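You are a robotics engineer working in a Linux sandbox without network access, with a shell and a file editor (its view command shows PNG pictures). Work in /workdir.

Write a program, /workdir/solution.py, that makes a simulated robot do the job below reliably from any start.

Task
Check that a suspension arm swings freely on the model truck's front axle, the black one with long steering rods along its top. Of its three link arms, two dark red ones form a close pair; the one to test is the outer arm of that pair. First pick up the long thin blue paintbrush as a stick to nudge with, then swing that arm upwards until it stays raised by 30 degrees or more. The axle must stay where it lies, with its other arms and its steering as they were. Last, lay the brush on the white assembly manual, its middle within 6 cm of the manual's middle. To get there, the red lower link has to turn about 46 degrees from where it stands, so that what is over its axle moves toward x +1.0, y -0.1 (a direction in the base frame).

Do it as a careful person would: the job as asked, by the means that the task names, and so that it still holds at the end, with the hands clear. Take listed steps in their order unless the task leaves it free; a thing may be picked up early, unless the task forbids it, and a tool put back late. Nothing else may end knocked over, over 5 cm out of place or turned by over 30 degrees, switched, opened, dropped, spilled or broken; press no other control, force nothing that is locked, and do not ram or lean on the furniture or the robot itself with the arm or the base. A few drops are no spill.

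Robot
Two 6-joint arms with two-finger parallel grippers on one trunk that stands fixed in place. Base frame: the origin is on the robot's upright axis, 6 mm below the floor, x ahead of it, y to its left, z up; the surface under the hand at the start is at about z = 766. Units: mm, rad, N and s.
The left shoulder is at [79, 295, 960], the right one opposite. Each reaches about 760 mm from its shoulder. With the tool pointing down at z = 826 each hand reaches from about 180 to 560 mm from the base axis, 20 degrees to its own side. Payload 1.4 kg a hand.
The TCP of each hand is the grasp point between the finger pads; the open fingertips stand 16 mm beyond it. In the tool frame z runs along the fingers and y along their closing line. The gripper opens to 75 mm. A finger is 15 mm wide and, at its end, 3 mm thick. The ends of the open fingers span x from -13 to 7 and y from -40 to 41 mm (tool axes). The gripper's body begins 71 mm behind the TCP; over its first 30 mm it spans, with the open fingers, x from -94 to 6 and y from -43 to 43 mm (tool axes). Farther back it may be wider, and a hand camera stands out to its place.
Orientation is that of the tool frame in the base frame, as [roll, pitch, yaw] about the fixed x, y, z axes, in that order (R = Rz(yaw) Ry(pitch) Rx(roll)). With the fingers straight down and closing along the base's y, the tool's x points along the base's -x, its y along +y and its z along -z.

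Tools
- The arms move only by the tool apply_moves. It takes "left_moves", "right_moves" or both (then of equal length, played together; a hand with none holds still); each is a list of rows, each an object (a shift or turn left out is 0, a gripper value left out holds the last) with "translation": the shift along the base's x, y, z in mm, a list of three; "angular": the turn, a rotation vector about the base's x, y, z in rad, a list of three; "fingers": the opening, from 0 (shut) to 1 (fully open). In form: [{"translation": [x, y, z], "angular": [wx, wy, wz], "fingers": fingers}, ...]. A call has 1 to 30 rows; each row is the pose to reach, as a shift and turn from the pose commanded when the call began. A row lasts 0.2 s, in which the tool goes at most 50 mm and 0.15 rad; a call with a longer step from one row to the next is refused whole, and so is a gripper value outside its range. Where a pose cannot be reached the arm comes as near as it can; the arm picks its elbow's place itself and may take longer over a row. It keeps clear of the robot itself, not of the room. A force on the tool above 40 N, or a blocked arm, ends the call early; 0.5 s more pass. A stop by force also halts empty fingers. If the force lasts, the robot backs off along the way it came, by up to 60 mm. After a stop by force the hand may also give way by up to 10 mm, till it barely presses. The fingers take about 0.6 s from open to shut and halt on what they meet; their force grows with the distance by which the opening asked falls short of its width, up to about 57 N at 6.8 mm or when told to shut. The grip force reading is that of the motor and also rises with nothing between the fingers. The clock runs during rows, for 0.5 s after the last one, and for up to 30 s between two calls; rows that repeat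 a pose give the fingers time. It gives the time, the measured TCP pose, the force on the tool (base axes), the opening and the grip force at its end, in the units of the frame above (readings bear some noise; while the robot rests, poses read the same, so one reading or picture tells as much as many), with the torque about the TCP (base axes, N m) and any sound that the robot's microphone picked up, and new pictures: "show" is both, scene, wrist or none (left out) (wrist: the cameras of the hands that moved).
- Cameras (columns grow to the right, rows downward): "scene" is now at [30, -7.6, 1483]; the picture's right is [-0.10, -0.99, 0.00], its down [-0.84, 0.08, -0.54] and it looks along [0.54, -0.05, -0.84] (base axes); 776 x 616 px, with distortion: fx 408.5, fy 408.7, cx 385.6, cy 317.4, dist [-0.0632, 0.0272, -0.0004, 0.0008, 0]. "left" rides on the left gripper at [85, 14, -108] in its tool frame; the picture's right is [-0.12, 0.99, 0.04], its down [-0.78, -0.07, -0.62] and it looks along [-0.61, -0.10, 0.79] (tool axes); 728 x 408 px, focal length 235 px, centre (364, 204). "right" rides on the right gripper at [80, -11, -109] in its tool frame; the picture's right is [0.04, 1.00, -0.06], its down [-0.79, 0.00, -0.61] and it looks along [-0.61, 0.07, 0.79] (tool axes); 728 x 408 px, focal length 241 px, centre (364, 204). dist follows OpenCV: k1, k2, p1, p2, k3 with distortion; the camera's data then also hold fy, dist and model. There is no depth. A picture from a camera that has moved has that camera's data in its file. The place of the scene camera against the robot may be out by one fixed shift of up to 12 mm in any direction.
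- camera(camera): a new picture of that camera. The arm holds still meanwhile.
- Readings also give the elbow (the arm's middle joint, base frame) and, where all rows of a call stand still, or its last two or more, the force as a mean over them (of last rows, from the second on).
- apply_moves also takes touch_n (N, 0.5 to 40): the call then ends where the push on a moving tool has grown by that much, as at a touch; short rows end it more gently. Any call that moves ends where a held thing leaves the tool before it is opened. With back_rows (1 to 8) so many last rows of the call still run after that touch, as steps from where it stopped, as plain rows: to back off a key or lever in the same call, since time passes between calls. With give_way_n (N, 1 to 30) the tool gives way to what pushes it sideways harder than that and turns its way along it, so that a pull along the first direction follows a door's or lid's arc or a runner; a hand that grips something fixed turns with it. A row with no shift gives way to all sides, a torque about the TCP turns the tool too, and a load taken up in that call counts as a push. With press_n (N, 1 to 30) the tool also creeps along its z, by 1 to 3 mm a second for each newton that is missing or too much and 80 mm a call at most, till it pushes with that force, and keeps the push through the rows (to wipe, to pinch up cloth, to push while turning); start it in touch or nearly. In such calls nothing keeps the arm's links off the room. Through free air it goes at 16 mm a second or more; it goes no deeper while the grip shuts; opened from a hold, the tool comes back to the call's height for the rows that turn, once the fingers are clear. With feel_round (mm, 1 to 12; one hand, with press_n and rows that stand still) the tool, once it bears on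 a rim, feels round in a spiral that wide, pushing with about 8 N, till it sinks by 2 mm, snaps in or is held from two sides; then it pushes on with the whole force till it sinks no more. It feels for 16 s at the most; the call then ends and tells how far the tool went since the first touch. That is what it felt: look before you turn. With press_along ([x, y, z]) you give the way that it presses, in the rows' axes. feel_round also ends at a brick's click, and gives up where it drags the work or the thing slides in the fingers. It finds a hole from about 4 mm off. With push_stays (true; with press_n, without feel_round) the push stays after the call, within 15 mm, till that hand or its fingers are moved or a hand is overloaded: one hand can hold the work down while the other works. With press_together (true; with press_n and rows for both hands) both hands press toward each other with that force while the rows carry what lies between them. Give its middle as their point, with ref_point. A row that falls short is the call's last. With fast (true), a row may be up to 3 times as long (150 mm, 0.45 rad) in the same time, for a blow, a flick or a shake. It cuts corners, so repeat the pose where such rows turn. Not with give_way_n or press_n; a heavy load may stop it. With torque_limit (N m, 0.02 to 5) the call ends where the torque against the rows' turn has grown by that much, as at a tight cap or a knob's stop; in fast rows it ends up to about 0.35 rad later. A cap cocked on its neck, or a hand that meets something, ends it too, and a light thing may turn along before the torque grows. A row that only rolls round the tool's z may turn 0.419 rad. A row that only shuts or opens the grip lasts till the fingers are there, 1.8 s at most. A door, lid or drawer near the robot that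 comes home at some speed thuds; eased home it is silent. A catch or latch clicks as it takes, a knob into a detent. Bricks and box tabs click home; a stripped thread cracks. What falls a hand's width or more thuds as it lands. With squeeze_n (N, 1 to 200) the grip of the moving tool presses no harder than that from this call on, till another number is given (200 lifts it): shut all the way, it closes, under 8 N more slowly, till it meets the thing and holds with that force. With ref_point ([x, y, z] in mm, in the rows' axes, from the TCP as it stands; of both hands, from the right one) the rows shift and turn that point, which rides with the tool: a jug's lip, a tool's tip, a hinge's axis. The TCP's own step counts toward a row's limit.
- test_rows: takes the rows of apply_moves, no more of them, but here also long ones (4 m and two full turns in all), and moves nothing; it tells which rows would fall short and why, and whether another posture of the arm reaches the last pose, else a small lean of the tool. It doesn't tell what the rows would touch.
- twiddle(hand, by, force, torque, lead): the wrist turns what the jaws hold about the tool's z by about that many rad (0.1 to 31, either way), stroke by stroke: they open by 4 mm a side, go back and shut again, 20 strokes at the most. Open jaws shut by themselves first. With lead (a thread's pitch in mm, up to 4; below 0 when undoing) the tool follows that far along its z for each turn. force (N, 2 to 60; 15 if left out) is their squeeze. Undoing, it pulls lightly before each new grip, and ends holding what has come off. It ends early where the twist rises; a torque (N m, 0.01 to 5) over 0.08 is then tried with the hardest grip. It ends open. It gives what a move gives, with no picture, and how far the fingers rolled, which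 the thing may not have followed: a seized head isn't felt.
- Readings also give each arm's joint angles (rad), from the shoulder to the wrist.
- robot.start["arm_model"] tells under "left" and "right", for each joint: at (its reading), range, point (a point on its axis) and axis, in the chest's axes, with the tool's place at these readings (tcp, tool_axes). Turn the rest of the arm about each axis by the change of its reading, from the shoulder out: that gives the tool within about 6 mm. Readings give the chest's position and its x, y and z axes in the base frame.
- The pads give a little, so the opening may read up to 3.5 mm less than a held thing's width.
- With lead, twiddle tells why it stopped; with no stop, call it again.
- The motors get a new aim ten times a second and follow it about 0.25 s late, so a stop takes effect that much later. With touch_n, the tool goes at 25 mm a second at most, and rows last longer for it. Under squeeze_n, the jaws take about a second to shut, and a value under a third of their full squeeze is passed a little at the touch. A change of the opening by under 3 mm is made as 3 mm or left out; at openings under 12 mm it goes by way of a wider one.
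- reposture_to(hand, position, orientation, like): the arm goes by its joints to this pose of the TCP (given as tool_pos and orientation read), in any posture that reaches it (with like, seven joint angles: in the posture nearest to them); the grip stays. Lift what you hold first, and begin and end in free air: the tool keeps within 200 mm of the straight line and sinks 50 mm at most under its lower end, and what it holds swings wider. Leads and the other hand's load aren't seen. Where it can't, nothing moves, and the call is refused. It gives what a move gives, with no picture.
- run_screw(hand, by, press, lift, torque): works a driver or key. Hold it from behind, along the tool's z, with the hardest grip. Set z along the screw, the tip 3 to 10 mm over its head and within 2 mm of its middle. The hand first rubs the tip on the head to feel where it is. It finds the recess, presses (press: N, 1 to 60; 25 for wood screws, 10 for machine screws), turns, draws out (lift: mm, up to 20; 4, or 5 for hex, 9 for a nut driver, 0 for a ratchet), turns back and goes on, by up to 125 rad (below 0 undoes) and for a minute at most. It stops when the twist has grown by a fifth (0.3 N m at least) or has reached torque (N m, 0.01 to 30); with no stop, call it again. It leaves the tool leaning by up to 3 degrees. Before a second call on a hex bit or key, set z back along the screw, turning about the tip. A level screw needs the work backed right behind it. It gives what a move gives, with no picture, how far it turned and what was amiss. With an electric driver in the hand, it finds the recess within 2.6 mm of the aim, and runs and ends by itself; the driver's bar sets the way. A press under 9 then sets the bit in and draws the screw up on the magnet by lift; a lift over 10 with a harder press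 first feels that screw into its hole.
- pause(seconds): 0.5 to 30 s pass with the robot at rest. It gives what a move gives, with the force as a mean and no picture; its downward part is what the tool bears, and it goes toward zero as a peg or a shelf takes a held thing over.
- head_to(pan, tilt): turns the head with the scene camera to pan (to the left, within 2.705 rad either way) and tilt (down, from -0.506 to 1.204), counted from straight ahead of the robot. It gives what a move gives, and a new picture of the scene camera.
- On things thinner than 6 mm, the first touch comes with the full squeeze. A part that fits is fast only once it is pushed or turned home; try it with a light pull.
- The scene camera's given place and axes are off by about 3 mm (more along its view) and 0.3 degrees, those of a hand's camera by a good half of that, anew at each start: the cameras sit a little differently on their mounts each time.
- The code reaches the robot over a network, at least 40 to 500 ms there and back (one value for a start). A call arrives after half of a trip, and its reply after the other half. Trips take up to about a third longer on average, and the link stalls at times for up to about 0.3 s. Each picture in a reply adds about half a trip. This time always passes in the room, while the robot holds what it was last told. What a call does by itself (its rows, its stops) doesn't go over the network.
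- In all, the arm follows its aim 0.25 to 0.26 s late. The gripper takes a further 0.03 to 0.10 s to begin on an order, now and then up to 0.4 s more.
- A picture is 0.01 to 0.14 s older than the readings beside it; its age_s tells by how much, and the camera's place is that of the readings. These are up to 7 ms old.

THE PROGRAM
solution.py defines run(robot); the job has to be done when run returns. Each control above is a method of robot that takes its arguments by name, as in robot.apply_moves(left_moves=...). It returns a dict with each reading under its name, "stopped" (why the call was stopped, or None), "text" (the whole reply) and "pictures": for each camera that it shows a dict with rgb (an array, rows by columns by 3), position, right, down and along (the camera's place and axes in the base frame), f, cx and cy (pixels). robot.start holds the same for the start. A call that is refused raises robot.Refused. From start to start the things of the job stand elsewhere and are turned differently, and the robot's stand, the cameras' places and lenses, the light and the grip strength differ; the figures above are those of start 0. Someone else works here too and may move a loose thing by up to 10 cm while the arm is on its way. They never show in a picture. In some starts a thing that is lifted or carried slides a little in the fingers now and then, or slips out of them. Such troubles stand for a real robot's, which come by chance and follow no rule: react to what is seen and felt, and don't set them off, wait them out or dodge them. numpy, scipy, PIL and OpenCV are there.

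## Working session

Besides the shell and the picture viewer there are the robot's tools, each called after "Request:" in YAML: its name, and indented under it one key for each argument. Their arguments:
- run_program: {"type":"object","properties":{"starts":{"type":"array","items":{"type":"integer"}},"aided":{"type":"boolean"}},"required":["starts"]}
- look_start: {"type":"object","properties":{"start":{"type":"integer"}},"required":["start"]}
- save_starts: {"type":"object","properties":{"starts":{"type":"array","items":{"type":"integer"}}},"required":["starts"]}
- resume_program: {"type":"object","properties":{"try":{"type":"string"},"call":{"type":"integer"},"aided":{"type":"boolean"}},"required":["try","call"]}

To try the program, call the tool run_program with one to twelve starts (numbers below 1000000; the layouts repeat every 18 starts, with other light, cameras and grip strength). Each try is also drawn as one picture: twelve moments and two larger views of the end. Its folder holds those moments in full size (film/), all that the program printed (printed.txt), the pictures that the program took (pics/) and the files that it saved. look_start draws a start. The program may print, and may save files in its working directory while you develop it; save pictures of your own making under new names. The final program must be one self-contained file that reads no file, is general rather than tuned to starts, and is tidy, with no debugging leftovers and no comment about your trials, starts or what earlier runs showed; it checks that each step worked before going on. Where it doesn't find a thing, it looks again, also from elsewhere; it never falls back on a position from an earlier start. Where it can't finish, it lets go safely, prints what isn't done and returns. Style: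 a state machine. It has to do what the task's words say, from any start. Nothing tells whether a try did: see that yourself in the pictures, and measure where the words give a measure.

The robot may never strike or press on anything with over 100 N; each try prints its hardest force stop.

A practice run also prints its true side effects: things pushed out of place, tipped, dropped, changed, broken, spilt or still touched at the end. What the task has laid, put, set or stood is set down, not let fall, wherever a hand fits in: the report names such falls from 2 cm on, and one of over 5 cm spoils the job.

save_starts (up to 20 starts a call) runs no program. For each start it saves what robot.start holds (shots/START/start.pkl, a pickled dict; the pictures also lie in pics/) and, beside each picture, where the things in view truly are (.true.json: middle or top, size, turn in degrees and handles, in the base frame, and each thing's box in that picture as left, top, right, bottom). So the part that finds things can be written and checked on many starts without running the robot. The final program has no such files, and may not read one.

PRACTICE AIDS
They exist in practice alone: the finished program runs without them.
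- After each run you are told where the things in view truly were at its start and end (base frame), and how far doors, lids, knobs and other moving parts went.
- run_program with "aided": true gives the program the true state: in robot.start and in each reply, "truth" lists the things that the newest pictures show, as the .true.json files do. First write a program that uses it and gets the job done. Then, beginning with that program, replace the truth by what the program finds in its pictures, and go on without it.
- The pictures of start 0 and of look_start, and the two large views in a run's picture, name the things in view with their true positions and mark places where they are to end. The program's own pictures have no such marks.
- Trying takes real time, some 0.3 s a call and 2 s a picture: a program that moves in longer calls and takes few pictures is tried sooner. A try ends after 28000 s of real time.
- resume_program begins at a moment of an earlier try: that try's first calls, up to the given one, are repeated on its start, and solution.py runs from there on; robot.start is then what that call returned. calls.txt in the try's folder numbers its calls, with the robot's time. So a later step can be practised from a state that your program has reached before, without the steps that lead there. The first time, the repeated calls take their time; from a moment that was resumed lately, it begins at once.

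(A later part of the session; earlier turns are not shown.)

Request:
run_program:
  starts: [1027,1028,1029,1030,1031,1032,1033,1034,1035]

```text
start 1027: the program ran to its end; ended at 181 s after 99 calls; force stops 0; side effects: none; picture: runs/035_start1027/film.png
truly, at the start (base frame, mm): grease brush middle [280.0, -164.0, 764.0], turned -98.0 degrees; red lower link middle [474.0, 226.0, 768.0], turned to -0.8 degrees (shut 0.0, open 53.0); assembly manual middle [418.0, -288.0, 762.0], turned 175.0 degrees; red upper link middle [475.0, 200.0, 777.0], turned to -0.6 degrees (shut 0.0, open 55.0); front lower link middle [474.0, 164.0, 774.0], turned to -0.6 degrees (shut 0.0, open 45.0); link bracket middle [472.0, -25.0, 764.0], turned -65.0 degrees; manual page middle [418.0, -288.0, 765.0], its own corners [[538.0, -159.0, 766.0], [324.0, -139.0, 765.0], [298.0, -416.0, 765.0], [512.0, -436.0, 766.0]], 100% lying open; drag link middle [540.0, 157.0, 809.0], turned to 0.4 degrees (shut 0.0, open -70.0); tie rod middle [545.0, 175.0, 804.0], turned to -0.0 degrees (shut 0.0, open 33.0); front axle middle [533.0, 178.0, 777.0], turned 85.0 degrees; right steering knuckle middle [546.0, 263.0, 780.0], turned to 0.0 degrees (shut 0.0, open 32.0); servo lead middle [513.0, 11.0, 764.0]; left steering knuckle middle [530.0, 92.0, 780.0], turned to 0.0 degrees (shut 0.0, open 32.0); loop strap length middle [571.0, -28.0, 811.0], turned to -0.0 degrees (shut 0.0, open 75.0); loop strap length middle [576.0, -32.0, 816.0], turned to -0.0 degrees (shut 0.0, open 75.0); loop strap length middle [568.0, -27.0, 802.0], turned to -0.1 degrees (shut 0.0, open 75.0)
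truly, at the end (base frame, mm): grease brush middle [416.0, -291.0, 770.0], turned -96.0 degrees; red lower link middle [489.0, 224.0, 803.0], turned to 44.4 degrees (shut 0.0, open 53.0); assembly manual middle [418.0, -288.0, 762.0], turned 175.0 degrees; steering wheel middle [355.0, -709.0, 906.0], turned to -0.0 degrees (shut 0.0, open 35.0); receiver switch middle [363.0, -648.0, 785.0], turned to -24.0 degrees (shut -24.0, open 24.0); receiver box middle [381.0, -625.0, 785.0], turned -83.0 degrees; servo horn middle [502.0, -535.0, 802.0], turned to 25.0 degrees (shut 0.0, open 90.0); radio switch middle [406.0, -730.0, 945.0], turned to -24.0 degrees (shut -24.0, open 24.0); bind button middle [395.0, -651.0, 778.0], slid to -0.0 (shut 0.0, open 2.0); spare servo middle [493.0, -536.0, 779.0], turned -34.0 degrees; manual page middle [418.0, -288.0, 765.0], its own corners [[538.0, -159.0, 766.0], [324.0, -139.0, 765.0], [298.0, -416.0, 765.0], [512.0, -436.0, 766.0]], 100% lying open; upper case spine middle [510.0, 518.0, 767.0], turned to 0.2 degrees (shut 0.0, open 100.0); bit handle middle [524.0, 489.0, 775.0], turned 107.0 degrees; radio transmitter middle [390.0, -746.0, 867.0], turned -170.0 degrees; tool case middle [528.0, 457.0, 768.0], turned -73.0 degrees; tool case lid middle [528.0, 454.0, 764.0], turned to 0.2 degrees (shut 0.0, open 100.0)
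truly, parts that move: red lower link turns from 0 (shut) to 53 (open) degrees: -0.8 at the start, -0.8 to 44.4 on the way, 44.4 at the end; red upper link turns from 0 (shut) to 55 (open) degrees: -0.6 at the start, -1 to -0.6 on the way, -1 at the end; front lower link turns from 0 (shut) to 45 (open) degrees: -0.6 at the start, -1 to -0.6 on the way, -1 at the end; drag link turns from 0 (shut) to -70 (open) degrees: 0.4 at the start, 0.4 to 0.7 on the way, 0.7 at the end; tie rod turns from 0 (shut) to 33 (open) degrees: -0 at the start, -0.1 to -0 on the way, -0.1 at the end; right steering knuckle turns from 0 (shut) to 32 (open) degrees: 0 at the start, 0 to 0.1 on the way, 0.1 at the end; left steering knuckle turns from 0 (shut) to 32 (open) degrees: 0 at the start, 0 to 0.1 on the way, 0.1 at the end; loop strap length turns from 0 (shut) to 75 (open) degrees: -0 at the start, -0 to -0 on the way, -0 at the end
Done: the arm stays raised by 45 degrees, and the brush lies 9 mm from the manual's middle.

start 1028: the program ran to its end; ended at 135 s after 78 calls; force stops 0; side effects: none; picture: runs/035_start1028/film.png
truly, at the start (base frame, mm): grease brush middle [254.0, 111.0, 762.0], turned -111.0 degrees; red lower link middle [424.0, 327.0, 765.0], turned to -0.8 degrees (shut 0.0, open 53.0); assembly manual middle [464.0, -162.0, 760.0], turned 1.0 degrees; link bracket middle [453.0, 56.0, 762.0], turned -60.0 degrees; red upper link middle [430.0, 302.0, 775.0], turned to -0.6 degrees (shut 0.0, open 55.0); front lower link middle [436.0, 266.0, 772.0], turned to -0.6 degrees (shut 0.0, open 45.0); servo lead middle [472.0, 133.0, 762.0]; loop strap length middle [530.0, 79.0, 814.0], turned to -0.0 degrees (shut 0.0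, open 75.0); loop strap length middle [527.0, 85.0, 808.0], turned to -0.0 degrees (shut 0.0, open 75.0); loop strap length middle [525.0, 87.0, 800.0], turned to -0.1 degrees (shut 0.0, open 75.0); drag link middle [502.0, 272.0, 806.0], turned to 0.4 degrees (shut 0.0, open -70.0); loop strap length middle [523.0, 87.0, 789.0], turned to -0.1 degrees (shut 0.0, open 75.0); tie rod middle [504.0, 291.0, 801.0], turned to -0.0 degrees (shut 0.0, open 33.0); loop strap length middle [523.0, 87.0, 777.0], turned to -0.0 degrees (shut 0.0, open 75.0); servo plug middle [468.0, 191.0, 761.0], turned -7.0 degrees; front axle middle [491.0, 292.0, 775.0], turned 96.0 degrees
truly, at the end (base frame, mm): grease brush middle [453.0, -159.0, 768.0], turned -93.0 degrees; red lower link middle [439.0, 329.0, 800.0], turned to 42.7 degrees (shut 0.0, open 53.0); assembly manual middle [464.0, -162.0, 760.0], turned 1.0 degrees; bit handle middle [413.0, 491.0, 773.0], turned 104.0 degrees; upper case spine middle [401.0, 520.0, 764.0], turned to 0.2 degrees (shut 0.0, open 100.0); tool case middle [416.0, 458.0, 766.0], turned -76.0 degrees; tool case lid middle [416.0, 456.0, 762.0], turned to 0.2 degrees (shut 0.0, open 100.0); hex bit middle [440.0, 470.0, 769.0], turned 104.0 degrees; hex bit middle [441.0, 460.0, 769.0], turned 104.0 degrees; hex bit middle [445.0, 449.0, 769.0], turned 104.0 degrees; hex bit middle [446.0, 438.0, 769.0], turned 104.0 degrees; hex bit middle [449.0, 428.0, 769.0], turned 104.0 degrees; hex bit middle [453.0, 417.0, 769.0], turned 104.0 degrees; radio switch middle [534.0, -602.0, 943.0], turned to -24.0 degrees (shut -24.0, open 24.0); right front stub shaft middle [485.0, 394.0, 774.0], turned to 0.0 degrees (shut 0.0, open 360.0); red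 upper link middle [430.0, 302.0, 774.0], turned to -0.9 degrees (shut 0.0, open 55.0)
truly, parts that move: red lower link turns from 0 (shut) to 53 (open) degrees: -0.8 at the start, -0.8 to 42.7 on the way, 42.7 at the end; red upper link turns from 0 (shut) to 55 (open) degrees: -0.6 at the start, -0.9 to -0.6 on the way, -0.9 at the end; front lower link turns from 0 (shut) to 45 (open) degrees: -0.6 at the start, -0.9 to -0.6 on the way, -0.9 at the end; loop strap length turns from 0 (shut) to 75 (open) degrees: -0 at the start, -0 to -0 on the way, -0 at the end; loop strap length turns from 0 (shut) to 75 (open) degrees: -0 at the start, -0 to -0 on the way, -0 at the end; loop strap length turns from 0 (shut) to 75 (open) degrees: -0.1 at the start, -0.1 to -0.1 on the way, -0.1 at the end; drag link turns from 0 (shut) to -70 (open) degrees: 0.4 at the start, 0.4 to 0.6 on the way, 0.6 at the end; loop strap length turns from 0 (shut) to 75 (open) degrees: -0.1 at the start, -0.1 to -0.1 on the way, -0.1 at the end
Done: the arm stays raised by 42 degrees, and the brush lies 8 mm from the manual's middle.

start 1029: the program ran to its end; ended at 225 s after 97 calls; force stops 0; side effects: none; picture: runs/035_start1029/film.png
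truly, at the start (base frame, mm): grease brush middle [226.0, 38.0, 767.0], turned 84.0 degrees; red lower link middle [461.0, 348.0, 770.0], turned to -0.8 degrees (shut 0.0, open 53.0); assembly manual middle [537.0, -153.0, 765.0], turned -172.0 degrees; red upper link middle [465.0, 323.0, 779.0], turned to -0.6 degrees (shut 0.0, open 55.0); front lower link middle [467.0, 287.0, 777.0], turned to -0.6 degrees (shut 0.0, open 45.0); drag link middle [533.0, 287.0, 811.0], turned to 0.4 degrees (shut 0.0, open -70.0); tie rod middle [537.0, 306.0, 806.0], turned to -0.0 degrees (shut 0.0, open 33.0); front axle middle [525.0, 307.0, 780.0], turned 91.0 degrees; servo lead middle [455.0, 144.0, 766.0]; left steering knuckle middle [531.0, 221.0, 783.0], turned to 0.0 degrees (shut 0.0, open 32.0); left front stub shaft middle [530.0, 205.0, 779.0], turned to 0.0 degrees (shut 0.0, open 360.0); right steering knuckle middle [529.0, 393.0, 783.0], turned to 0.0 degrees (shut 0.0, open 32.0); link bracket middle [447.0, 56.0, 767.0], turned -49.0 degrees; loop strap length middle [511.0, 97.0, 813.0], turned to -0.0 degrees (shut 0.0, open 75.0); loop strap length middle [508.0, 99.0, 804.0], turned to -0.1 degrees (shut 0.0, open 75.0); loop strap length middle [514.0, 92.0, 818.0], turned to -0.0 degrees (shut 0.0, open 75.0)
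truly, at the end (base frame, mm): grease brush middle [542.0, -157.0, 772.0], turned 99.0 degrees; red lower link middle [476.0, 348.0, 805.0], turned to 43.4 degrees (shut 0.0, open 53.0); assembly manual middle [537.0, -153.0, 765.0], turned -172.0 degrees; steering wheel middle [488.0, -615.0, 909.0], turned to -0.0 degrees (shut 0.0, open 35.0); radio switch middle [522.0, -571.0, 948.0], turned to -24.0 degrees (shut -24.0, open 24.0); bind button middle [492.0, -462.0, 780.0], slid to -0.0 (shut 0.0, open 2.0); receiver box middle [488.0, -433.0, 788.0], turned -105.0 degrees; radio transmitter middle [533.0, -591.0, 869.0], turned -94.0 degrees; red upper link middle [465.0, 323.0, 779.0], turned to -1.0 degrees (shut 0.0, open 55.0); right front stub shaft middle [527.0, 409.0, 779.0], turned to -0.0 degrees (shut 0.0, open 360.0); right steering knuckle middle [529.0, 393.0, 783.0], turned to 0.1 degrees (shut 0.0, open 32.0); front lower link middle [467.0, 287.0, 776.0], turned to -1.0 degrees (shut 0.0, open 45.0); tool case middle [554.0, 502.0, 772.0], turned -79.0 degrees; tool case lid middle [553.0, 499.0, 767.0], turned to 0.2 degrees (shut 0.0, open 100.0); bit handle middle [552.0, 539.0, 780.0], turned 101.0 degrees; upper case spine middle [541.0, 572.0, 770.0], turned to 0.2 degrees (shut 0.0, open 100.0)
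truly, parts that move: red lower link turns from 0 (shut) to 53 (open) degrees: -0.8 at the start, -0.8 to 43.4 on the way, 43.4 at the end; red upper link turns from 0 (shut) to 55 (open) degrees: -0.6 at the start, -1 to -0.6 on the way, -1 at the end; front lower link turns from 0 (shut) to 45 (open) degrees: -0.6 at the start, -1 to -0.6 on the way, -1 at the end; drag link turns from 0 (shut) to -70 (open) degrees: 0.4 at the start, 0.4 to 0.7 on the way, 0.7 at the end; tie rod turns from 0 (shut) to 33 (open) degrees: -0 at the start, -0.1 to -0 on the way, -0.1 at the end; left steering knuckle turns from 0 (shut) to 32 (open) degrees: 0 at the start, 0 to 0.1 on the way, 0.1 at the end; left front stub shaft turns from 0 (shut) to 360 (open) degrees: 0 at the start, 0 to 0 on the way, -0 at the end; right steering knuckle turns from 0 (shut) to 32 (open) degrees: 0 at the start, 0 to 0.1 on the way, 0.1 at the end
Done: the arm stays raised by 43 degrees, and the brush lies 8 mm from the manual's middle.

start 1030: the program ran to its end; ended at 1061 s after 479 calls; force stops 0; side effects: none; picture: runs/035_start1030/film.png
truly, at the start (base frame, mm): grease brush middle [369.0, 27.0, 763.0], turned 116.0 degrees; red lower link middle [494.0, 192.0, 766.0], turned to -0.8 degrees (shut 0.0, open 53.0); assembly manual middle [472.0, -293.0, 761.0], turned 95.0 degrees; red upper link middle [495.0, 167.0, 776.0], turned to -0.6 degrees (shut 0.0, open 55.0); front lower link middle [493.0, 130.0, 773.0], turned to -0.6 degrees (shut 0.0, open 45.0); link bracket middle [472.0, -57.0, 763.0], turned -12.0 degrees; drag link middle [559.0, 123.0, 807.0], turned to 0.4 degrees (shut 0.0, open -70.0); servo lead middle [499.0, -8.0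, 763.0]; tie rod middle [565.0, 141.0, 802.0], turned to -0.0 degrees (shut 0.0, open 33.0); right steering knuckle middle [567.0, 229.0, 779.0], turned to 0.0 degrees (shut 0.0, open 32.0); loop strap length middle [546.0, -72.0, 815.0], turned to -0.0 degrees (shut 0.0, open 75.0); right front stub shaft middle [568.0, 245.0, 775.0], turned to 0.0 degrees (shut 0.0, open 360.0); loop strap length middle [545.0, -66.0, 809.0], turned to -0.0 degrees (shut 0.0, open 75.0); front axle middle [553.0, 144.0, 776.0], turned 84.0 degrees; loop strap length middle [543.0, -64.0, 801.0], turned to -0.1 degrees (shut 0.0, open 75.0); loop strap length middle [541.0, -63.0, 790.0], turned to -0.1 degrees (shut 0.0, open 75.0)
truly, at the end (base frame, mm): grease brush middle [286.0, 217.0, 762.0], turned 89.0 degrees; red lower link middle [494.0, 192.0, 771.0], turned to 4.8 degrees (shut 0.0, open 53.0); assembly manual middle [472.0, -293.0, 761.0], turned 95.0 degrees; upper case spine middle [517.0, 405.0, 766.0], turned to 0.2 degrees (shut 0.0, open 100.0); steering wheel middle [366.0, -779.0, 905.0], turned to -0.0 degrees (shut 0.0, open 35.0); manual page middle [472.0, -293.0, 764.0], its own corners [[620.0, -387.0, 765.0], [600.0, -173.0, 764.0], [323.0, -199.0, 764.0], [343.0, -413.0, 765.0]], 100% lying open; bit handle middle [542.0, 381.0, 776.0], turned 128.0 degrees; servo horn middle [579.0, -542.0, 801.0], turned to 25.0 degrees (shut 0.0, open 90.0); receiver box middle [490.0, -666.0, 784.0], turned -125.0 degrees; radio transmitter middle [417.0, -778.0, 866.0], turned -121.0 degrees; spare servo middle [570.0, -541.0, 777.0], turned -42.0 degrees; tool case middle [560.0, 349.0, 768.0], turned -52.0 degrees; tool case lid middle [561.0, 346.0, 764.0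], turned to 0.2 degrees (shut 0.0, open 100.0); hex bit middle [578.0, 372.0, 772.0], turned 128.0 degrees; shop rag middle [535.0, 649.0, 761.0], its own corners [[486.0, 698.0, 759.0], [484.0, 693.0, 761.0], [484.0, 692.0, 762.0], [487.0, 696.0, 765.0]], 27% lying open; hex bit middle [585.0, 362.0, 772.0], turned 128.0 degrees
truly, parts that move: red lower link turns from 0 (shut) to 53 (open) degrees: -0.8 at the start, -0.8 to 4.8 on the way, 4.8 at the end; red upper link turns from 0 (shut) to 55 (open) degrees: -0.6 at the start, -0.7 to -0.6 on the way, -0.7 at the end; front lower link turns from 0 (shut) to 45 (open) degrees: -0.6 at the start, -0.7 to -0.6 on the way, -0.7 at the end; drag link turns from 0 (shut) to -70 (open) degrees: 0.4 at the start, 0.4 to 0.5 on the way, 0.5 at the end; tie rod turns from 0 (shut) to 33 (open) degrees: -0 at the start, -0 to -0 on the way, -0 at the end; right steering knuckle turns from 0 (shut) to 32 (open) degrees: 0 at the start, 0 to 0 on the way, 0 at the end; loop strap length turns from 0 (shut) to 75 (open) degrees: -0 at the start, -0 to -0 on the way, -0 at the end; right front stub shaft turns from 0 (shut) to 360 (open) degrees: 0 at the start, 0 to 0 on the way, 0 at the end
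raise_link: the link is not where it should be
raise_link: the link is not raised enough
raise_link: the link is not where it should be
raise_link: the link is not raised enough
raise_link: the way leads out of the left arm's reach
raise_link: the link is not raised enough
raise_link: the way leads out of the left arm's reach
raise_link: the link is not raised enough
raise_link: the way leads out of the left arm's reach
raise_link: the link is not raised enough
raise_link: the way leads out of the left arm's reach
raise_link: the link is not raised enough
raise_link: the way leads out of the left arm's reach
raise_link: the link is not raised enough
raise_link: the link is not where it should be
raise_link: the link is not raised enough
raise_link: the link is not where it should be
raise_link: the link is not raised enough
raise_link: the way leads out of the left arm's reach
raise_link: the link is not raised enough
raise_link: the link is not where it should be
raise_link: the link is not raised enough
raise_link: the link is not where it should be
raise_link: the link is not raised enough
raise_link: the way leads out of the left arm's reach
raise_link: the link is not raised enough
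raise_link: the way leads out of the left arm's reach
raise_link: the link is not raised enough
Not done: the outer red arm is not raised by 30 degrees.
Not done: the brush does not lie on the manual.

start 1031: the program ran to its end; ended at 171 s after 101 calls; force stops 0; side effects: none; picture: runs/035_start1031/film.png
truly, at the start (base frame, mm): grease brush middle [259.0, -84.0, 760.0], turned -127.0 degrees; red lower link middle [505.0, 258.0, 763.0], turned to -0.8 degrees (shut 0.0, open 53.0); assembly manual middle [534.0, -255.0, 758.0], turned 85.0 degrees; front lower link middle [503.0, 196.0, 770.0], turned to -0.6 degrees (shut 0.0, open 45.0); red upper link middle [506.0, 232.0, 773.0], turned to -0.6 degrees (shut 0.0, open 55.0); drag link middle [569.0, 187.0, 804.0], turned to 0.4 degrees (shut 0.0, open -70.0); tie rod middle [575.0, 205.0, 799.0], turned to -0.0 degrees (shut 0.0, open 33.0); front axle middle [563.0, 208.0, 773.0], turned 83.0 degrees; left steering knuckle middle [558.0, 122.0, 776.0], turned to 0.0 degrees (shut 0.0, open 32.0); left front stub shaft middle [555.0, 106.0, 772.0], turned to 0.0 degrees (shut 0.0, open 360.0); loop strap middle [519.0, -47.0, 801.0], turned to -0.0 degrees (shut 0.0, open 75.0); loop strap length middle [525.0, -37.0, 808.0], turned to -0.0 degrees (shut 0.0, open 75.0); link bracket middle [467.0, -27.0, 760.0], turned -35.0 degrees; loop strap length middle [530.0, -28.0, 812.0], turned to -0.0 degrees (shut 0.0, open 75.0); hook strap middle [557.0, -69.0, 834.0], turned to -0.0 degrees (shut 0.0, open 75.0); right steering knuckle middle [578.0, 293.0, 776.0], turned to 0.0 degrees (shut 0.0, open 32.0)
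truly, at the end (base frame, mm): grease brush middle [523.0, -243.0, 766.0], turned 179.0 degrees; red lower link middle [520.0, 256.0, 799.0], turned to 43.8 degrees (shut 0.0, open 53.0); assembly manual middle [534.0, -255.0, 758.0], turned 85.0 degrees; radio switch middle [344.0, -675.0, 941.0], turned to -24.0 degrees (shut -24.0, open 24.0); steering wheel middle [316.0, -723.0, 902.0], turned to -0.0 degrees (shut 0.0, open 35.0); radio transmitter middle [357.0, -693.0, 863.0], turned -87.0 degrees; receiver box middle [441.0, -535.0, 781.0], turned -110.0 degrees; upper case spine middle [568.0, 559.0, 763.0], turned to 0.1 degrees (shut 0.0, open 100.0); bit handle middle [583.0, 530.0, 772.0], turned 108.0 degrees; tool case middle [589.0, 496.0, 765.0], turned -72.0 degrees; tool case lid middle [589.0, 493.0, 760.0], turned to 0.2 degrees (shut 0.0, open 100.0); servo horn middle [610.0, -487.0, 798.0], turned to 25.0 degrees (shut 0.0, open 90.0); spare servo middle [602.0, -483.0, 774.0], turned -65.0 degrees; pack lead middle [553.0, -626.0, 759.0]; teal pack's plug middle [573.0, -587.0, 759.0], turned -174.0 degrees; red upper link middle [506.0, 232.0, 773.0], turned to -0.8 degrees (shut 0.0, open 55.0)
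truly, parts that move: red lower link turns from 0 (shut) to 53 (open) degrees: -0.8 at the start, -0.8 to 43.8 on the way, 43.8 at the end; front lower link turns from 0 (shut) to 45 (open) degrees: -0.6 at the start, -0.8 to -0.6 on the way, -0.8 at the end; red upper link turns from 0 (shut) to 55 (open) degrees: -0.6 at the start, -0.8 to -0.6 on the way, -0.8 at the end; drag link turns from 0 (shut) to -70 (open) degrees: 0.4 at the start, 0.4 to 0.5 on the way, 0.5 at the end; tie rod turns from 0 (shut) to 33 (open) degrees: -0 at the start, -0.1 to -0 on the way, -0.1 at the end; left steering knuckle turns from 0 (shut) to 32 (open) degrees: 0 at the start, 0 to 0.1 on the way, 0.1 at the end; left front stub shaft turns from 0 (shut) to 360 (open) degrees: 0 at the start, 0 to 0 on the way, 0 at the end; loop strap turns from 0 (shut) to 75 (open) degrees: -0 at the start, -0 to -0 on the way, -0 at the end
Done: the arm stays raised by 42 degrees, and the brush lies 15 mm from the manual's middle.

start 1032: the program ran to its end; ended at 182 s after 93 calls; force stops 0; side effects: none; picture: runs/035_start1032/film.png
truly, at the start (base frame, mm): grease brush middle [351.0, 73.0, 760.0], turned 26.0 degrees; red lower link middle [446.0, 369.0, 764.0], turned to -0.8 degrees (shut 0.0, open 53.0); assembly manual middle [582.0, -114.0, 758.0], turned -175.0 degrees; red upper link middle [453.0, 345.0, 773.0], turned to -0.6 degrees (shut 0.0, open 55.0); front lower link middle [459.0, 309.0, 770.0], turned to -0.6 degrees (shut 0.0, open 45.0); drag link middle [525.0, 316.0, 805.0], turned to 0.4 degrees (shut 0.0, open -70.0); link bracket middle [492.0, 95.0, 761.0], turned 6.0 degrees; tie rod middle [526.0, 335.0, 800.0],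 turned to -0.0 degrees (shut 0.0, open 33.0); front axle middle [514.0, 335.0, 774.0], turned 97.0 degrees; servo plug middle [493.0, 234.0, 760.0], turned -9.0 degrees; right steering knuckle middle [509.0, 421.0, 777.0], turned to 0.0 degrees (shut 0.0, open 32.0); left steering knuckle middle [529.0, 250.0, 777.0], turned to 0.0 degrees (shut 0.0, open 32.0); servo lead middle [497.0, 176.0, 760.0]; left front stub shaft middle [530.0, 233.0, 773.0], turned to 0.0 degrees (shut 0.0, open 360.0); loop strap length middle [555.0, 123.0, 812.0], turned to -0.0 degrees (shut 0.0, open 75.0); loop strap length middle [552.0, 128.0, 807.0], turned to -0.0 degrees (shut 0.0, open 75.0)
truly, at the end (base frame, mm): grease brush middle [591.0, -103.0, 766.0], turned -65.0 degrees; red lower link middle [462.0, 371.0, 800.0], turned to 44.7 degrees (shut 0.0, open 53.0); assembly manual middle [582.0, -114.0, 758.0], turned -175.0 degrees; steering wheel middle [489.0, -591.0, 903.0], turned to -0.0 degrees (shut 0.0, open 35.0); red upper link middle [453.0, 345.0, 773.0], turned to -0.9 degrees (shut 0.0, open 55.0); right front stub shaft middle [507.0, 437.0, 773.0], turned to 0.0 degrees (shut 0.0, open 360.0); right steering knuckle middle [509.0, 421.0, 777.0], turned to 0.1 degrees (shut 0.0, open 32.0); front lower link middle [459.0, 309.0, 770.0], turned to -0.9 degrees (shut 0.0, open 45.0); radio transmitter middle [536.0, -610.0, 863.0], turned -144.0 degrees; tool case middle [497.0, 602.0, 765.0], turned -94.0 degrees; tool case lid middle [496.0, 600.0, 761.0], turned to 0.2 degrees (shut 0.0, open 100.0); hex bit middle [521.0, 549.0, 769.0], turned 86.0 degrees; hex bit middle [521.0, 560.0, 769.0], turned 86.0 degrees; tie rod middle [526.0, 335.0, 800.0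], turned to -0.1 degrees (shut 0.0, open 33.0); hex bit middle [520.0, 572.0, 769.0], turned 86.0 degrees; drag link middle [525.0, 316.0, 805.0], turned to 0.6 degrees (shut 0.0, open -70.0)
truly, parts that move: red lower link turns from 0 (shut) to 53 (open) degrees: -0.8 at the start, -0.8 to 44.7 on the way, 44.7 at the end; red upper link turns from 0 (shut) to 55 (open) degrees: -0.6 at the start, -0.9 to -0.6 on the way, -0.9 at the end; front lower link turns from 0 (shut) to 45 (open) degrees: -0.6 at the start, -0.9 to -0.6 on the way, -0.9 at the end; drag link turns from 0 (shut) to -70 (open) degrees: 0.4 at the start, 0.4 to 0.6 on the way, 0.6 at the end; tie rod turns from 0 (shut) to 33 (open) degrees: -0 at the start, -0.1 to -0 on the way, -0.1 at the end; right steering knuckle turns from 0 (shut) to 32 (open) degrees: 0 at the start, 0 to 0.1 on the way, 0.1 at the end; left steering knuckle turns from 0 (shut) to 32 (open) degrees: 0 at the start, 0 to 0.1 on the way, 0.1 at the end; left front stub shaft turns from 0 (shut) to 360 (open) degrees: 0 at the start, 0 to 0 on the way, 0 at the end
Done: the arm stays raised by 45 degrees, and the brush lies 19 mm from the manual's middle.

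start 1033: the program ran to its end; ended at 249 s after 123 calls; force stops 0; side effects: none; picture: runs/035_start1033/film.png
truly, at the start (base frame, mm): grease brush middle [183.0, 44.0, 757.0], turned 113.0 degrees; red lower link middle [493.0, 282.0, 760.0], turned to -0.8 degrees (shut 0.0, open 53.0); assembly manual middle [537.0, -230.0, 755.0], turned 86.0 degrees; red upper link middle [495.0, 257.0, 769.0], turned to -0.6 degrees (shut 0.0, open 55.0); front lower link middle [493.0, 220.0, 767.0], turned to -0.7 degrees (shut 0.0, open 45.0); hex bit middle [472.0, 383.0, 765.0], turned 23.0 degrees; hex bit middle [483.0, 388.0, 765.0], turned 23.0 degrees; hex bit middle [493.0, 394.0, 765.0], turned 23.0 degrees; loop strap middle [526.0, 31.0, 798.0], turned to -0.0 degrees (shut 0.0, open 75.0); hex bit middle [505.0, 397.0, 765.0], turned 23.0 degrees; link bracket middle [502.0, -51.0, 757.0], turned -29.0 degrees; drag link middle [559.0, 214.0, 801.0], turned to 0.4 degrees (shut 0.0, open -70.0); loop strap length middle [532.0, 41.0, 805.0], turned to -0.0 degrees (shut 0.0, open 75.0); tie rod middle [564.0, 232.0, 796.0], turned to -0.0 degrees (shut 0.0, open 33.0); loop strap length middle [537.0, 50.0, 809.0], turned to -0.0 degrees (shut 0.0, open 75.0); hex bit middle [515.0, 402.0, 765.0], turned 23.0 degrees
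truly, at the end (base frame, mm): grease brush middle [551.0, -227.0, 762.0], turned 130.0 degrees; red lower link middle [507.0, 280.0, 795.0], turned to 42.4 degrees (shut 0.0, open 53.0); assembly manual middle [537.0, -230.0, 755.0], turned 86.0 degrees; steering wheel middle [402.0, -675.0, 899.0], turned to -0.0 degrees (shut 0.0, open 35.0); bind button middle [462.0, -556.0, 770.0], slid to -0.0 (shut 0.0, open 2.0); receiver box middle [473.0, -529.0, 778.0], turned -134.0 degrees; hex bit middle [472.0, 383.0, 765.0], turned 23.0 degrees; hex bit middle [483.0, 388.0, 765.0], turned 23.0 degrees; hex bit middle [493.0, 394.0, 765.0], turned 23.0 degrees; servo horn middle [520.0, -411.0, 795.0], turned to 25.0 degrees (shut 0.0, open 90.0); radio transmitter middle [444.0, -703.0, 859.0], turned -156.0 degrees; tool case middle [509.0, 429.0, 762.0], turned -157.0 degrees; tool case lid middle [506.0, 428.0, 757.0], turned to 0.2 degrees (shut 0.0, open 100.0); hex bit middle [505.0, 397.0, 765.0], turned 23.0 degrees; spare servo middle [511.0, -410.0, 771.0], turned -47.0 degrees; hex bit middle [515.0, 402.0, 765.0], turned 23.0 degrees
truly, parts that move: red lower link turns from 0 (shut) to 53 (open) degrees: -0.8 at the start, -0.8 to 42.4 on the way, 42.4 at the end; red upper link turns from 0 (shut) to 55 (open) degrees: -0.6 at the start, -0.9 to -0.6 on the way, -0.9 at the end; front lower link turns from 0 (shut) to 45 (open) degrees: -0.7 at the start, -0.9 to -0.7 on the way, -0.9 at the end; loop strap turns from 0 (shut) to 75 (open) degrees: -0 at the start, -0 to -0 on the way, -0 at the end; drag link turns from 0 (shut) to -70 (open) degrees: 0.4 at the start, 0.4 to 0.6 on the way, 0.6 at the end; loop strap length turns from 0 (shut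) to 75 (open) degrees: -0 at the start, -0 to -0 on the way, -0 at the end; tie rod turns from 0 (shut) to 33 (open) degrees: -0 at the start, -0.1 to -0 on the way, -0.1 at the end; loop strap length turns from 0 (shut) to 75 (open) degrees: -0 at the start, -0 to -0 on the way, -0 at the end
pick_up: the fingers have not caught the brush
Done: the arm stays raised by 43 degrees, and the brush lies 21 mm from the manual's middle.

start 1034: the program ran to its end; ended at 143 s after 77 calls; force stops 0; side effects: none; picture: runs/035_start1034/film.png
truly, at the start (base frame, mm): grease brush middle [284.0, 146.0, 759.0], turned -91.0 degrees; red lower link middle [480.0, 299.0, 762.0], turned to -0.8 degrees (shut 0.0, open 53.0); assembly manual middle [488.0, -201.0, 757.0], turned -107.0 degrees; red upper link middle [483.0, 273.0, 772.0], turned to -0.6 degrees (shut 0.0, open 55.0); front lower link middle [483.0, 237.0, 769.0], turned to -0.6 degrees (shut 0.0, open 45.0); link bracket middle [537.0, -40.0, 759.0], turned -51.0 degrees; servo lead middle [534.0, 59.0, 759.0]; manual page middle [488.0, -201.0, 760.0], its own corners [[386.0, -58.0, 760.0], [324.0, -263.0, 760.0], [590.0, -344.0, 760.0], [652.0, -138.0, 760.0]], 100% lying open; drag link middle [550.0, 234.0, 803.0], turned to 0.4 degrees (shut 0.0, open -70.0); hex bit middle [470.0, 419.0, 767.0], turned 59.0 degrees; tie rod middle [554.0, 252.0, 798.0], turned to -0.0 degrees (shut 0.0, open 33.0); hex bit middle [475.0, 429.0, 767.0], turned 59.0 degrees; loop strap length middle [586.0, 12.0, 805.0], turned to -0.0 degrees (shut 0.0, open 75.0); loop strap length middle [583.0, 14.0, 796.0], turned to -0.1 degrees (shut 0.0, open 75.0); loop strap length middle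 [590.0, 7.0, 810.0], turned to -0.0 degrees (shut 0.0, open 75.0); loop strap length middle [582.0, 14.0, 786.0], turned to -0.1 degrees (shut 0.0, open 75.0)
truly, at the end (base frame, mm): grease brush middle [495.0, -197.0, 764.0], turned 166.0 degrees; red lower link middle [494.0, 297.0, 798.0], turned to 43.9 degrees (shut 0.0, open 53.0); assembly manual middle [488.0, -201.0, 757.0], turned -107.0 degrees; steering wheel middle [419.0, -679.0, 901.0], turned to -0.0 degrees (shut 0.0, open 35.0); tool case middle [473.0, 477.0, 763.0], turned -121.0 degrees; tool case lid middle [471.0, 475.0, 759.0], turned to 0.2 degrees (shut 0.0, open 100.0); hex bit middle [470.0, 419.0, 767.0], turned 59.0 degrees; hex bit middle [475.0, 429.0, 767.0], turned 59.0 degrees; hex bit middle [480.0, 440.0, 767.0], turned 59.0 degrees; hex bit middle [488.0, 448.0, 767.0], turned 59.0 degrees; hex bit middle [493.0, 459.0, 767.0], turned 59.0 degrees; bit handle middle [495.0, 503.0, 770.0], turned 59.0 degrees; radio transmitter middle [469.0, -674.0, 862.0], turned -117.0 degrees; hex bit middle [500.0, 468.0, 767.0], turned 59.0 degrees; receiver box middle [507.0, -482.0, 780.0], turned -88.0 degrees; red upper link middle [482.0, 272.0, 771.0], turned to -0.9 degrees (shut 0.0, open 55.0)
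truly, parts that move: red lower link turns from 0 (shut) to 53 (open) degrees: -0.8 at the start, -0.8 to 43.9 on the way, 43.9 at the end; red upper link turns from 0 (shut) to 55 (open) degrees: -0.6 at the start, -0.9 to -0.6 on the way, -0.9 at the end; front lower link turns from 0 (shut) to 45 (open) degrees: -0.6 at the start, -0.9 to -0.6 on the way, -0.9 at the end; drag link turns from 0 (shut) to -70 (open) degrees: 0.4 at the start, 0.4 to 0.6 on the way, 0.6 at the end; tie rod turns from 0 (shut) to 33 (open) degrees: -0 at the start, -0.1 to -0 on the way, -0.1 at the end; loop strap length turns from 0 (shut) to 75 (open) degrees: -0 at the start, -0 to -0 on the way, -0 at the end; loop strap length turns from 0 (shut) to 75 (open) degrees: -0.1 at the start, -0.1 to -0.1 on the way, -0.1 at the end; loop strap length turns from 0 (shut) to 75 (open) degrees: -0 at the start, -0 to -0 on the way, -0 at the end
Done: the arm stays raised by 44 degrees, and the brush lies 15 mm from the manual's middle.

start 1035: the program ran to its end; ended at 150 s after 74 calls; force stops 0; side effects: none; picture: runs/035_start1035/film.png
truly, at the start (base frame, mm): grease brush middle [351.0, -34.0, 773.0], turned -99.0 degrees; red lower link middle [492.0, 256.0, 776.0], turned to -0.8 degrees (shut 0.0, open 53.0); assembly manual middle [547.0, -231.0, 771.0], turned -4.0 degrees; front lower link middle [497.0, 194.0, 783.0], turned to -0.7 degrees (shut 0.0, open 45.0); red upper link middle [496.0, 231.0, 786.0], turned to -0.6 degrees (shut 0.0, open 55.0); link bracket middle [513.0, -8.0, 773.0], turned -102.0 degrees; drag link middle [563.0, 193.0, 817.0], turned to 0.4 degrees (shut 0.0, open -70.0); tie rod middle [567.0, 212.0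, 812.0], turned to -0.0 degrees (shut 0.0, open 33.0); front axle middle [555.0, 213.0, 786.0], turned 90.0 degrees; left steering knuckle middle [560.0, 127.0, 789.0], turned to 0.0 degrees (shut 0.0, open 32.0); loop strap length middle [587.0, 21.0, 819.0], turned to -0.0 degrees (shut 0.0, open 75.0); loop strap length middle [585.0, 24.0, 811.0], turned to -0.0 degrees (shut 0.0, open 75.0); loop strap length middle [584.0, 25.0, 800.0], turned to -0.1 degrees (shut 0.0, open 75.0); servo lead middle [550.0, 81.0, 773.0]; loop strap length middle [584.0, 24.0, 788.0], turned to -0.0 degrees (shut 0.0, open 75.0); right steering knuckle middle [561.0, 299.0, 789.0], turned to 0.0 degrees (shut 0.0, open 32.0)
truly, at the end (base frame, mm): grease brush middle [554.0, -228.0, 779.0], turned 88.0 degrees; red lower link middle [508.0, 256.0, 812.0], turned to 44.5 degrees (shut 0.0, open 53.0); assembly manual middle [547.0, -231.0, 771.0], turned -4.0 degrees; steering wheel middle [405.0, -707.0, 915.0], turned to -0.0 degrees (shut 0.0, open 35.0); radio transmitter middle [454.0, -723.0, 876.0], turned -140.0 degrees; tool case middle [553.0, 448.0, 778.0], turned -90.0 degrees; tool case lid middle [552.0, 445.0, 773.0], turned to 0.2 degrees (shut 0.0, open 100.0); bit handle middle [558.0, 481.0, 784.0], turned 90.0 degrees; upper case spine middle [553.0, 513.0, 776.0], turned to 0.2 degrees (shut 0.0, open 100.0); hex bit middle [580.0, 454.0, 781.0], turned 90.0 degrees; hex bit middle [579.0, 442.0, 781.0], turned 90.0 degrees; hex bit middle [578.0, 419.0, 781.0], turned 90.0 degrees; hex bit middle [580.0, 431.0, 781.0], turned 90.0 degrees; hex bit middle [579.0, 408.0, 781.0], turned 90.0 degrees; servo horn middle [606.0, -428.0, 811.0], turned to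 25.0 degrees (shut 0.0, open 90.0); red upper link middle [496.0, 231.0, 785.0], turned to -0.9 degrees (shut 0.0, open 55.0)
truly, parts that move: red lower link turns from 0 (shut) to 53 (open) degrees: -0.8 at the start, -0.8 to 44.5 on the way, 44.5 at the end; front lower link turns from 0 (shut) to 45 (open) degrees: -0.7 at the start, -0.9 to -0.7 on the way, -0.9 at the end; red upper link turns from 0 (shut) to 55 (open) degrees: -0.6 at the start, -0.9 to -0.6 on the way, -0.9 at the end; drag link turns from 0 (shut) to -70 (open) degrees: 0.4 at the start, 0.4 to 0.6 on the way, 0.6 at the end; tie rod turns from 0 (shut) to 33 (open) degrees: -0 at the start, -0.1 to -0 on the way, -0.1 at the end; left steering knuckle turns from 0 (shut) to 32 (open) degrees: 0 at the start, 0 to 0.1 on the way, 0.1 at the end; loop strap length turns from 0 (shut) to 75 (open) degrees: -0 at the start, -0.1 to -0 on the way, -0.1 at the end; loop strap length turns from 0 (shut) to 75 (open) degrees: -0 at the start, -0 to -0 on the way, -0 at the end
Done: the arm stays raised by 45 degrees, and the brush lies 13 mm from the manual's middle.
```

```bash
cd /workdir && cat > dev/y_few.py <<'E'

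MOST_FAILURES=3
E
bash dev/mk.sh src/f_nudge.py src/g_job.py dev/y_few.py; cat dev/pics.py
```

```text
import pickle,sys,numpy as np,cv2
L=pickle.load(open(sys.argv[1]+'/log.pkl','rb')); g=float(sys.argv[2]); ims=[]
for i in sys.argv[3:]:
    p=list(L[int(i)][2]['pictures'].values())[0]; im=(255*(np.asarray(p['rgb'])/255.)**g).astype(np.uint8)
    ims.append(cv2.putText(cv2.resize(im,(728,408)),i,(5,25),0,.8,(0,255,0),2))
while len(ims)%2: ims.append(ims[0]*0)
cv2.imwrite('/tmp/v.png',np.vstack([np.hstack(ims[i:i+2]) for i in range(0,len(ims),2)])[...,::-1])
```

Request:
run_program:
  starts: [1030]
  aided: true

```text
start 1030: the program ran to its end; ended at 379 s after 183 calls; force stops 0; side effects: none; picture: runs/036_start1030/film.png
truly, at the start (base frame, mm): grease brush middle [369.0, 27.0, 763.0], turned 116.0 degrees; red lower link middle [494.0, 192.0, 766.0], turned to -0.8 degrees (shut 0.0, open 53.0); assembly manual middle [472.0, -293.0, 761.0], turned 95.0 degrees; red upper link middle [495.0, 167.0, 776.0], turned to -0.6 degrees (shut 0.0, open 55.0); front lower link middle [493.0, 130.0, 773.0], turned to -0.6 degrees (shut 0.0, open 45.0); link bracket middle [472.0, -57.0, 763.0], turned -12.0 degrees; drag link middle [559.0, 123.0, 807.0], turned to 0.4 degrees (shut 0.0, open -70.0); servo lead middle [499.0, -8.0, 763.0]; tie rod middle [565.0, 141.0, 802.0], turned to -0.0 degrees (shut 0.0, open 33.0); right steering knuckle middle [567.0, 229.0, 779.0], turned to 0.0 degrees (shut 0.0, open 32.0); loop strap length middle [546.0, -72.0, 815.0], turned to -0.0 degrees (shut 0.0, open 75.0); right front stub shaft middle [568.0, 245.0, 775.0], turned to 0.0 degrees (shut 0.0, open 360.0); loop strap length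 middle [545.0, -66.0, 809.0], turned to -0.0 degrees (shut 0.0, open 75.0); front axle middle [553.0, 144.0, 776.0], turned 84.0 degrees; loop strap length middle [543.0, -64.0, 801.0], turned to -0.1 degrees (shut 0.0, open 75.0); loop strap length middle [541.0, -63.0, 790.0], turned to -0.1 degrees (shut 0.0, open 75.0)
truly, at the end (base frame, mm): grease brush middle [471.0, -280.0, 769.0], turned -174.0 degrees; red lower link middle [503.0, 184.0, 801.0], turned to 42.6 degrees (shut 0.0, open 53.0); assembly manual middle [472.0, -292.0, 761.0], turned 95.0 degrees; radio switch middle [416.0, -755.0, 944.0], turned to -24.0 degrees (shut -24.0, open 24.0); upper case spine middle [517.0, 405.0, 766.0], turned to 0.2 degrees (shut 0.0, open 100.0); steering wheel middle [366.0, -779.0, 905.0], turned to -0.0 degrees (shut 0.0, open 35.0); manual page middle [472.0, -292.0, 764.0], its own corners [[620.0, -386.0, 765.0], [600.0, -172.0, 764.0], [323.0, -198.0, 764.0], [343.0, -412.0, 765.0]], 100% lying open; bit handle middle [542.0, 381.0, 776.0], turned 128.0 degrees; servo horn middle [579.0, -542.0, 801.0], turned to 25.0 degrees (shut 0.0, open 90.0); receiver box middle [490.0, -666.0, 784.0], turned -125.0 degrees; radio transmitter middle [417.0, -778.0, 866.0], turned -121.0 degrees; spare servo middle [570.0, -541.0, 777.0], turned -42.0 degrees; tool case middle [560.0, 349.0, 768.0], turned -52.0 degrees; throttle trigger middle [404.0, -799.0, 860.0], turned to -0.0 degrees (shut 0.0, open 22.0); tool case lid middle [561.0, 346.0, 764.0], turned to 0.2 degrees (shut 0.0, open 100.0); hex bit middle [578.0, 372.0, 772.0], turned 128.0 degrees
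truly, parts that move: red lower link turns from 0 (shut) to 53 (open) degrees: -0.8 at the start, -4 to 42.6 on the way, 42.6 at the end; red upper link turns from 0 (shut) to 55 (open) degrees: -0.6 at the start, -1.1 to -0.6 on the way, -1.1 at the end; front lower link turns from 0 (shut) to 45 (open) degrees: -0.6 at the start, -1.2 to -0.6 on the way, -1.2 at the end; drag link turns from 0 (shut) to -70 (open) degrees: 0.4 at the start, 0.4 to 0.8 on the way, 0.8 at the end; tie rod turns from 0 (shut) to 33 (open) degrees: -0 at the start, -0.1 to -0 on the way, -0.1 at the end; right steering knuckle turns from 0 (shut) to 32 (open) degrees: 0 at the start, 0 to 0.1 on the way, 0.1 at the end; loop strap length turns from 0 (shut) to 75 (open) degrees: -0 at the start, -0 to -0 on the way, -0 at the end; right front stub shaft turns from 0 (shut) to 360 (open) degrees: 0 at the start, 0 to 0 on the way, 0 at the end
```

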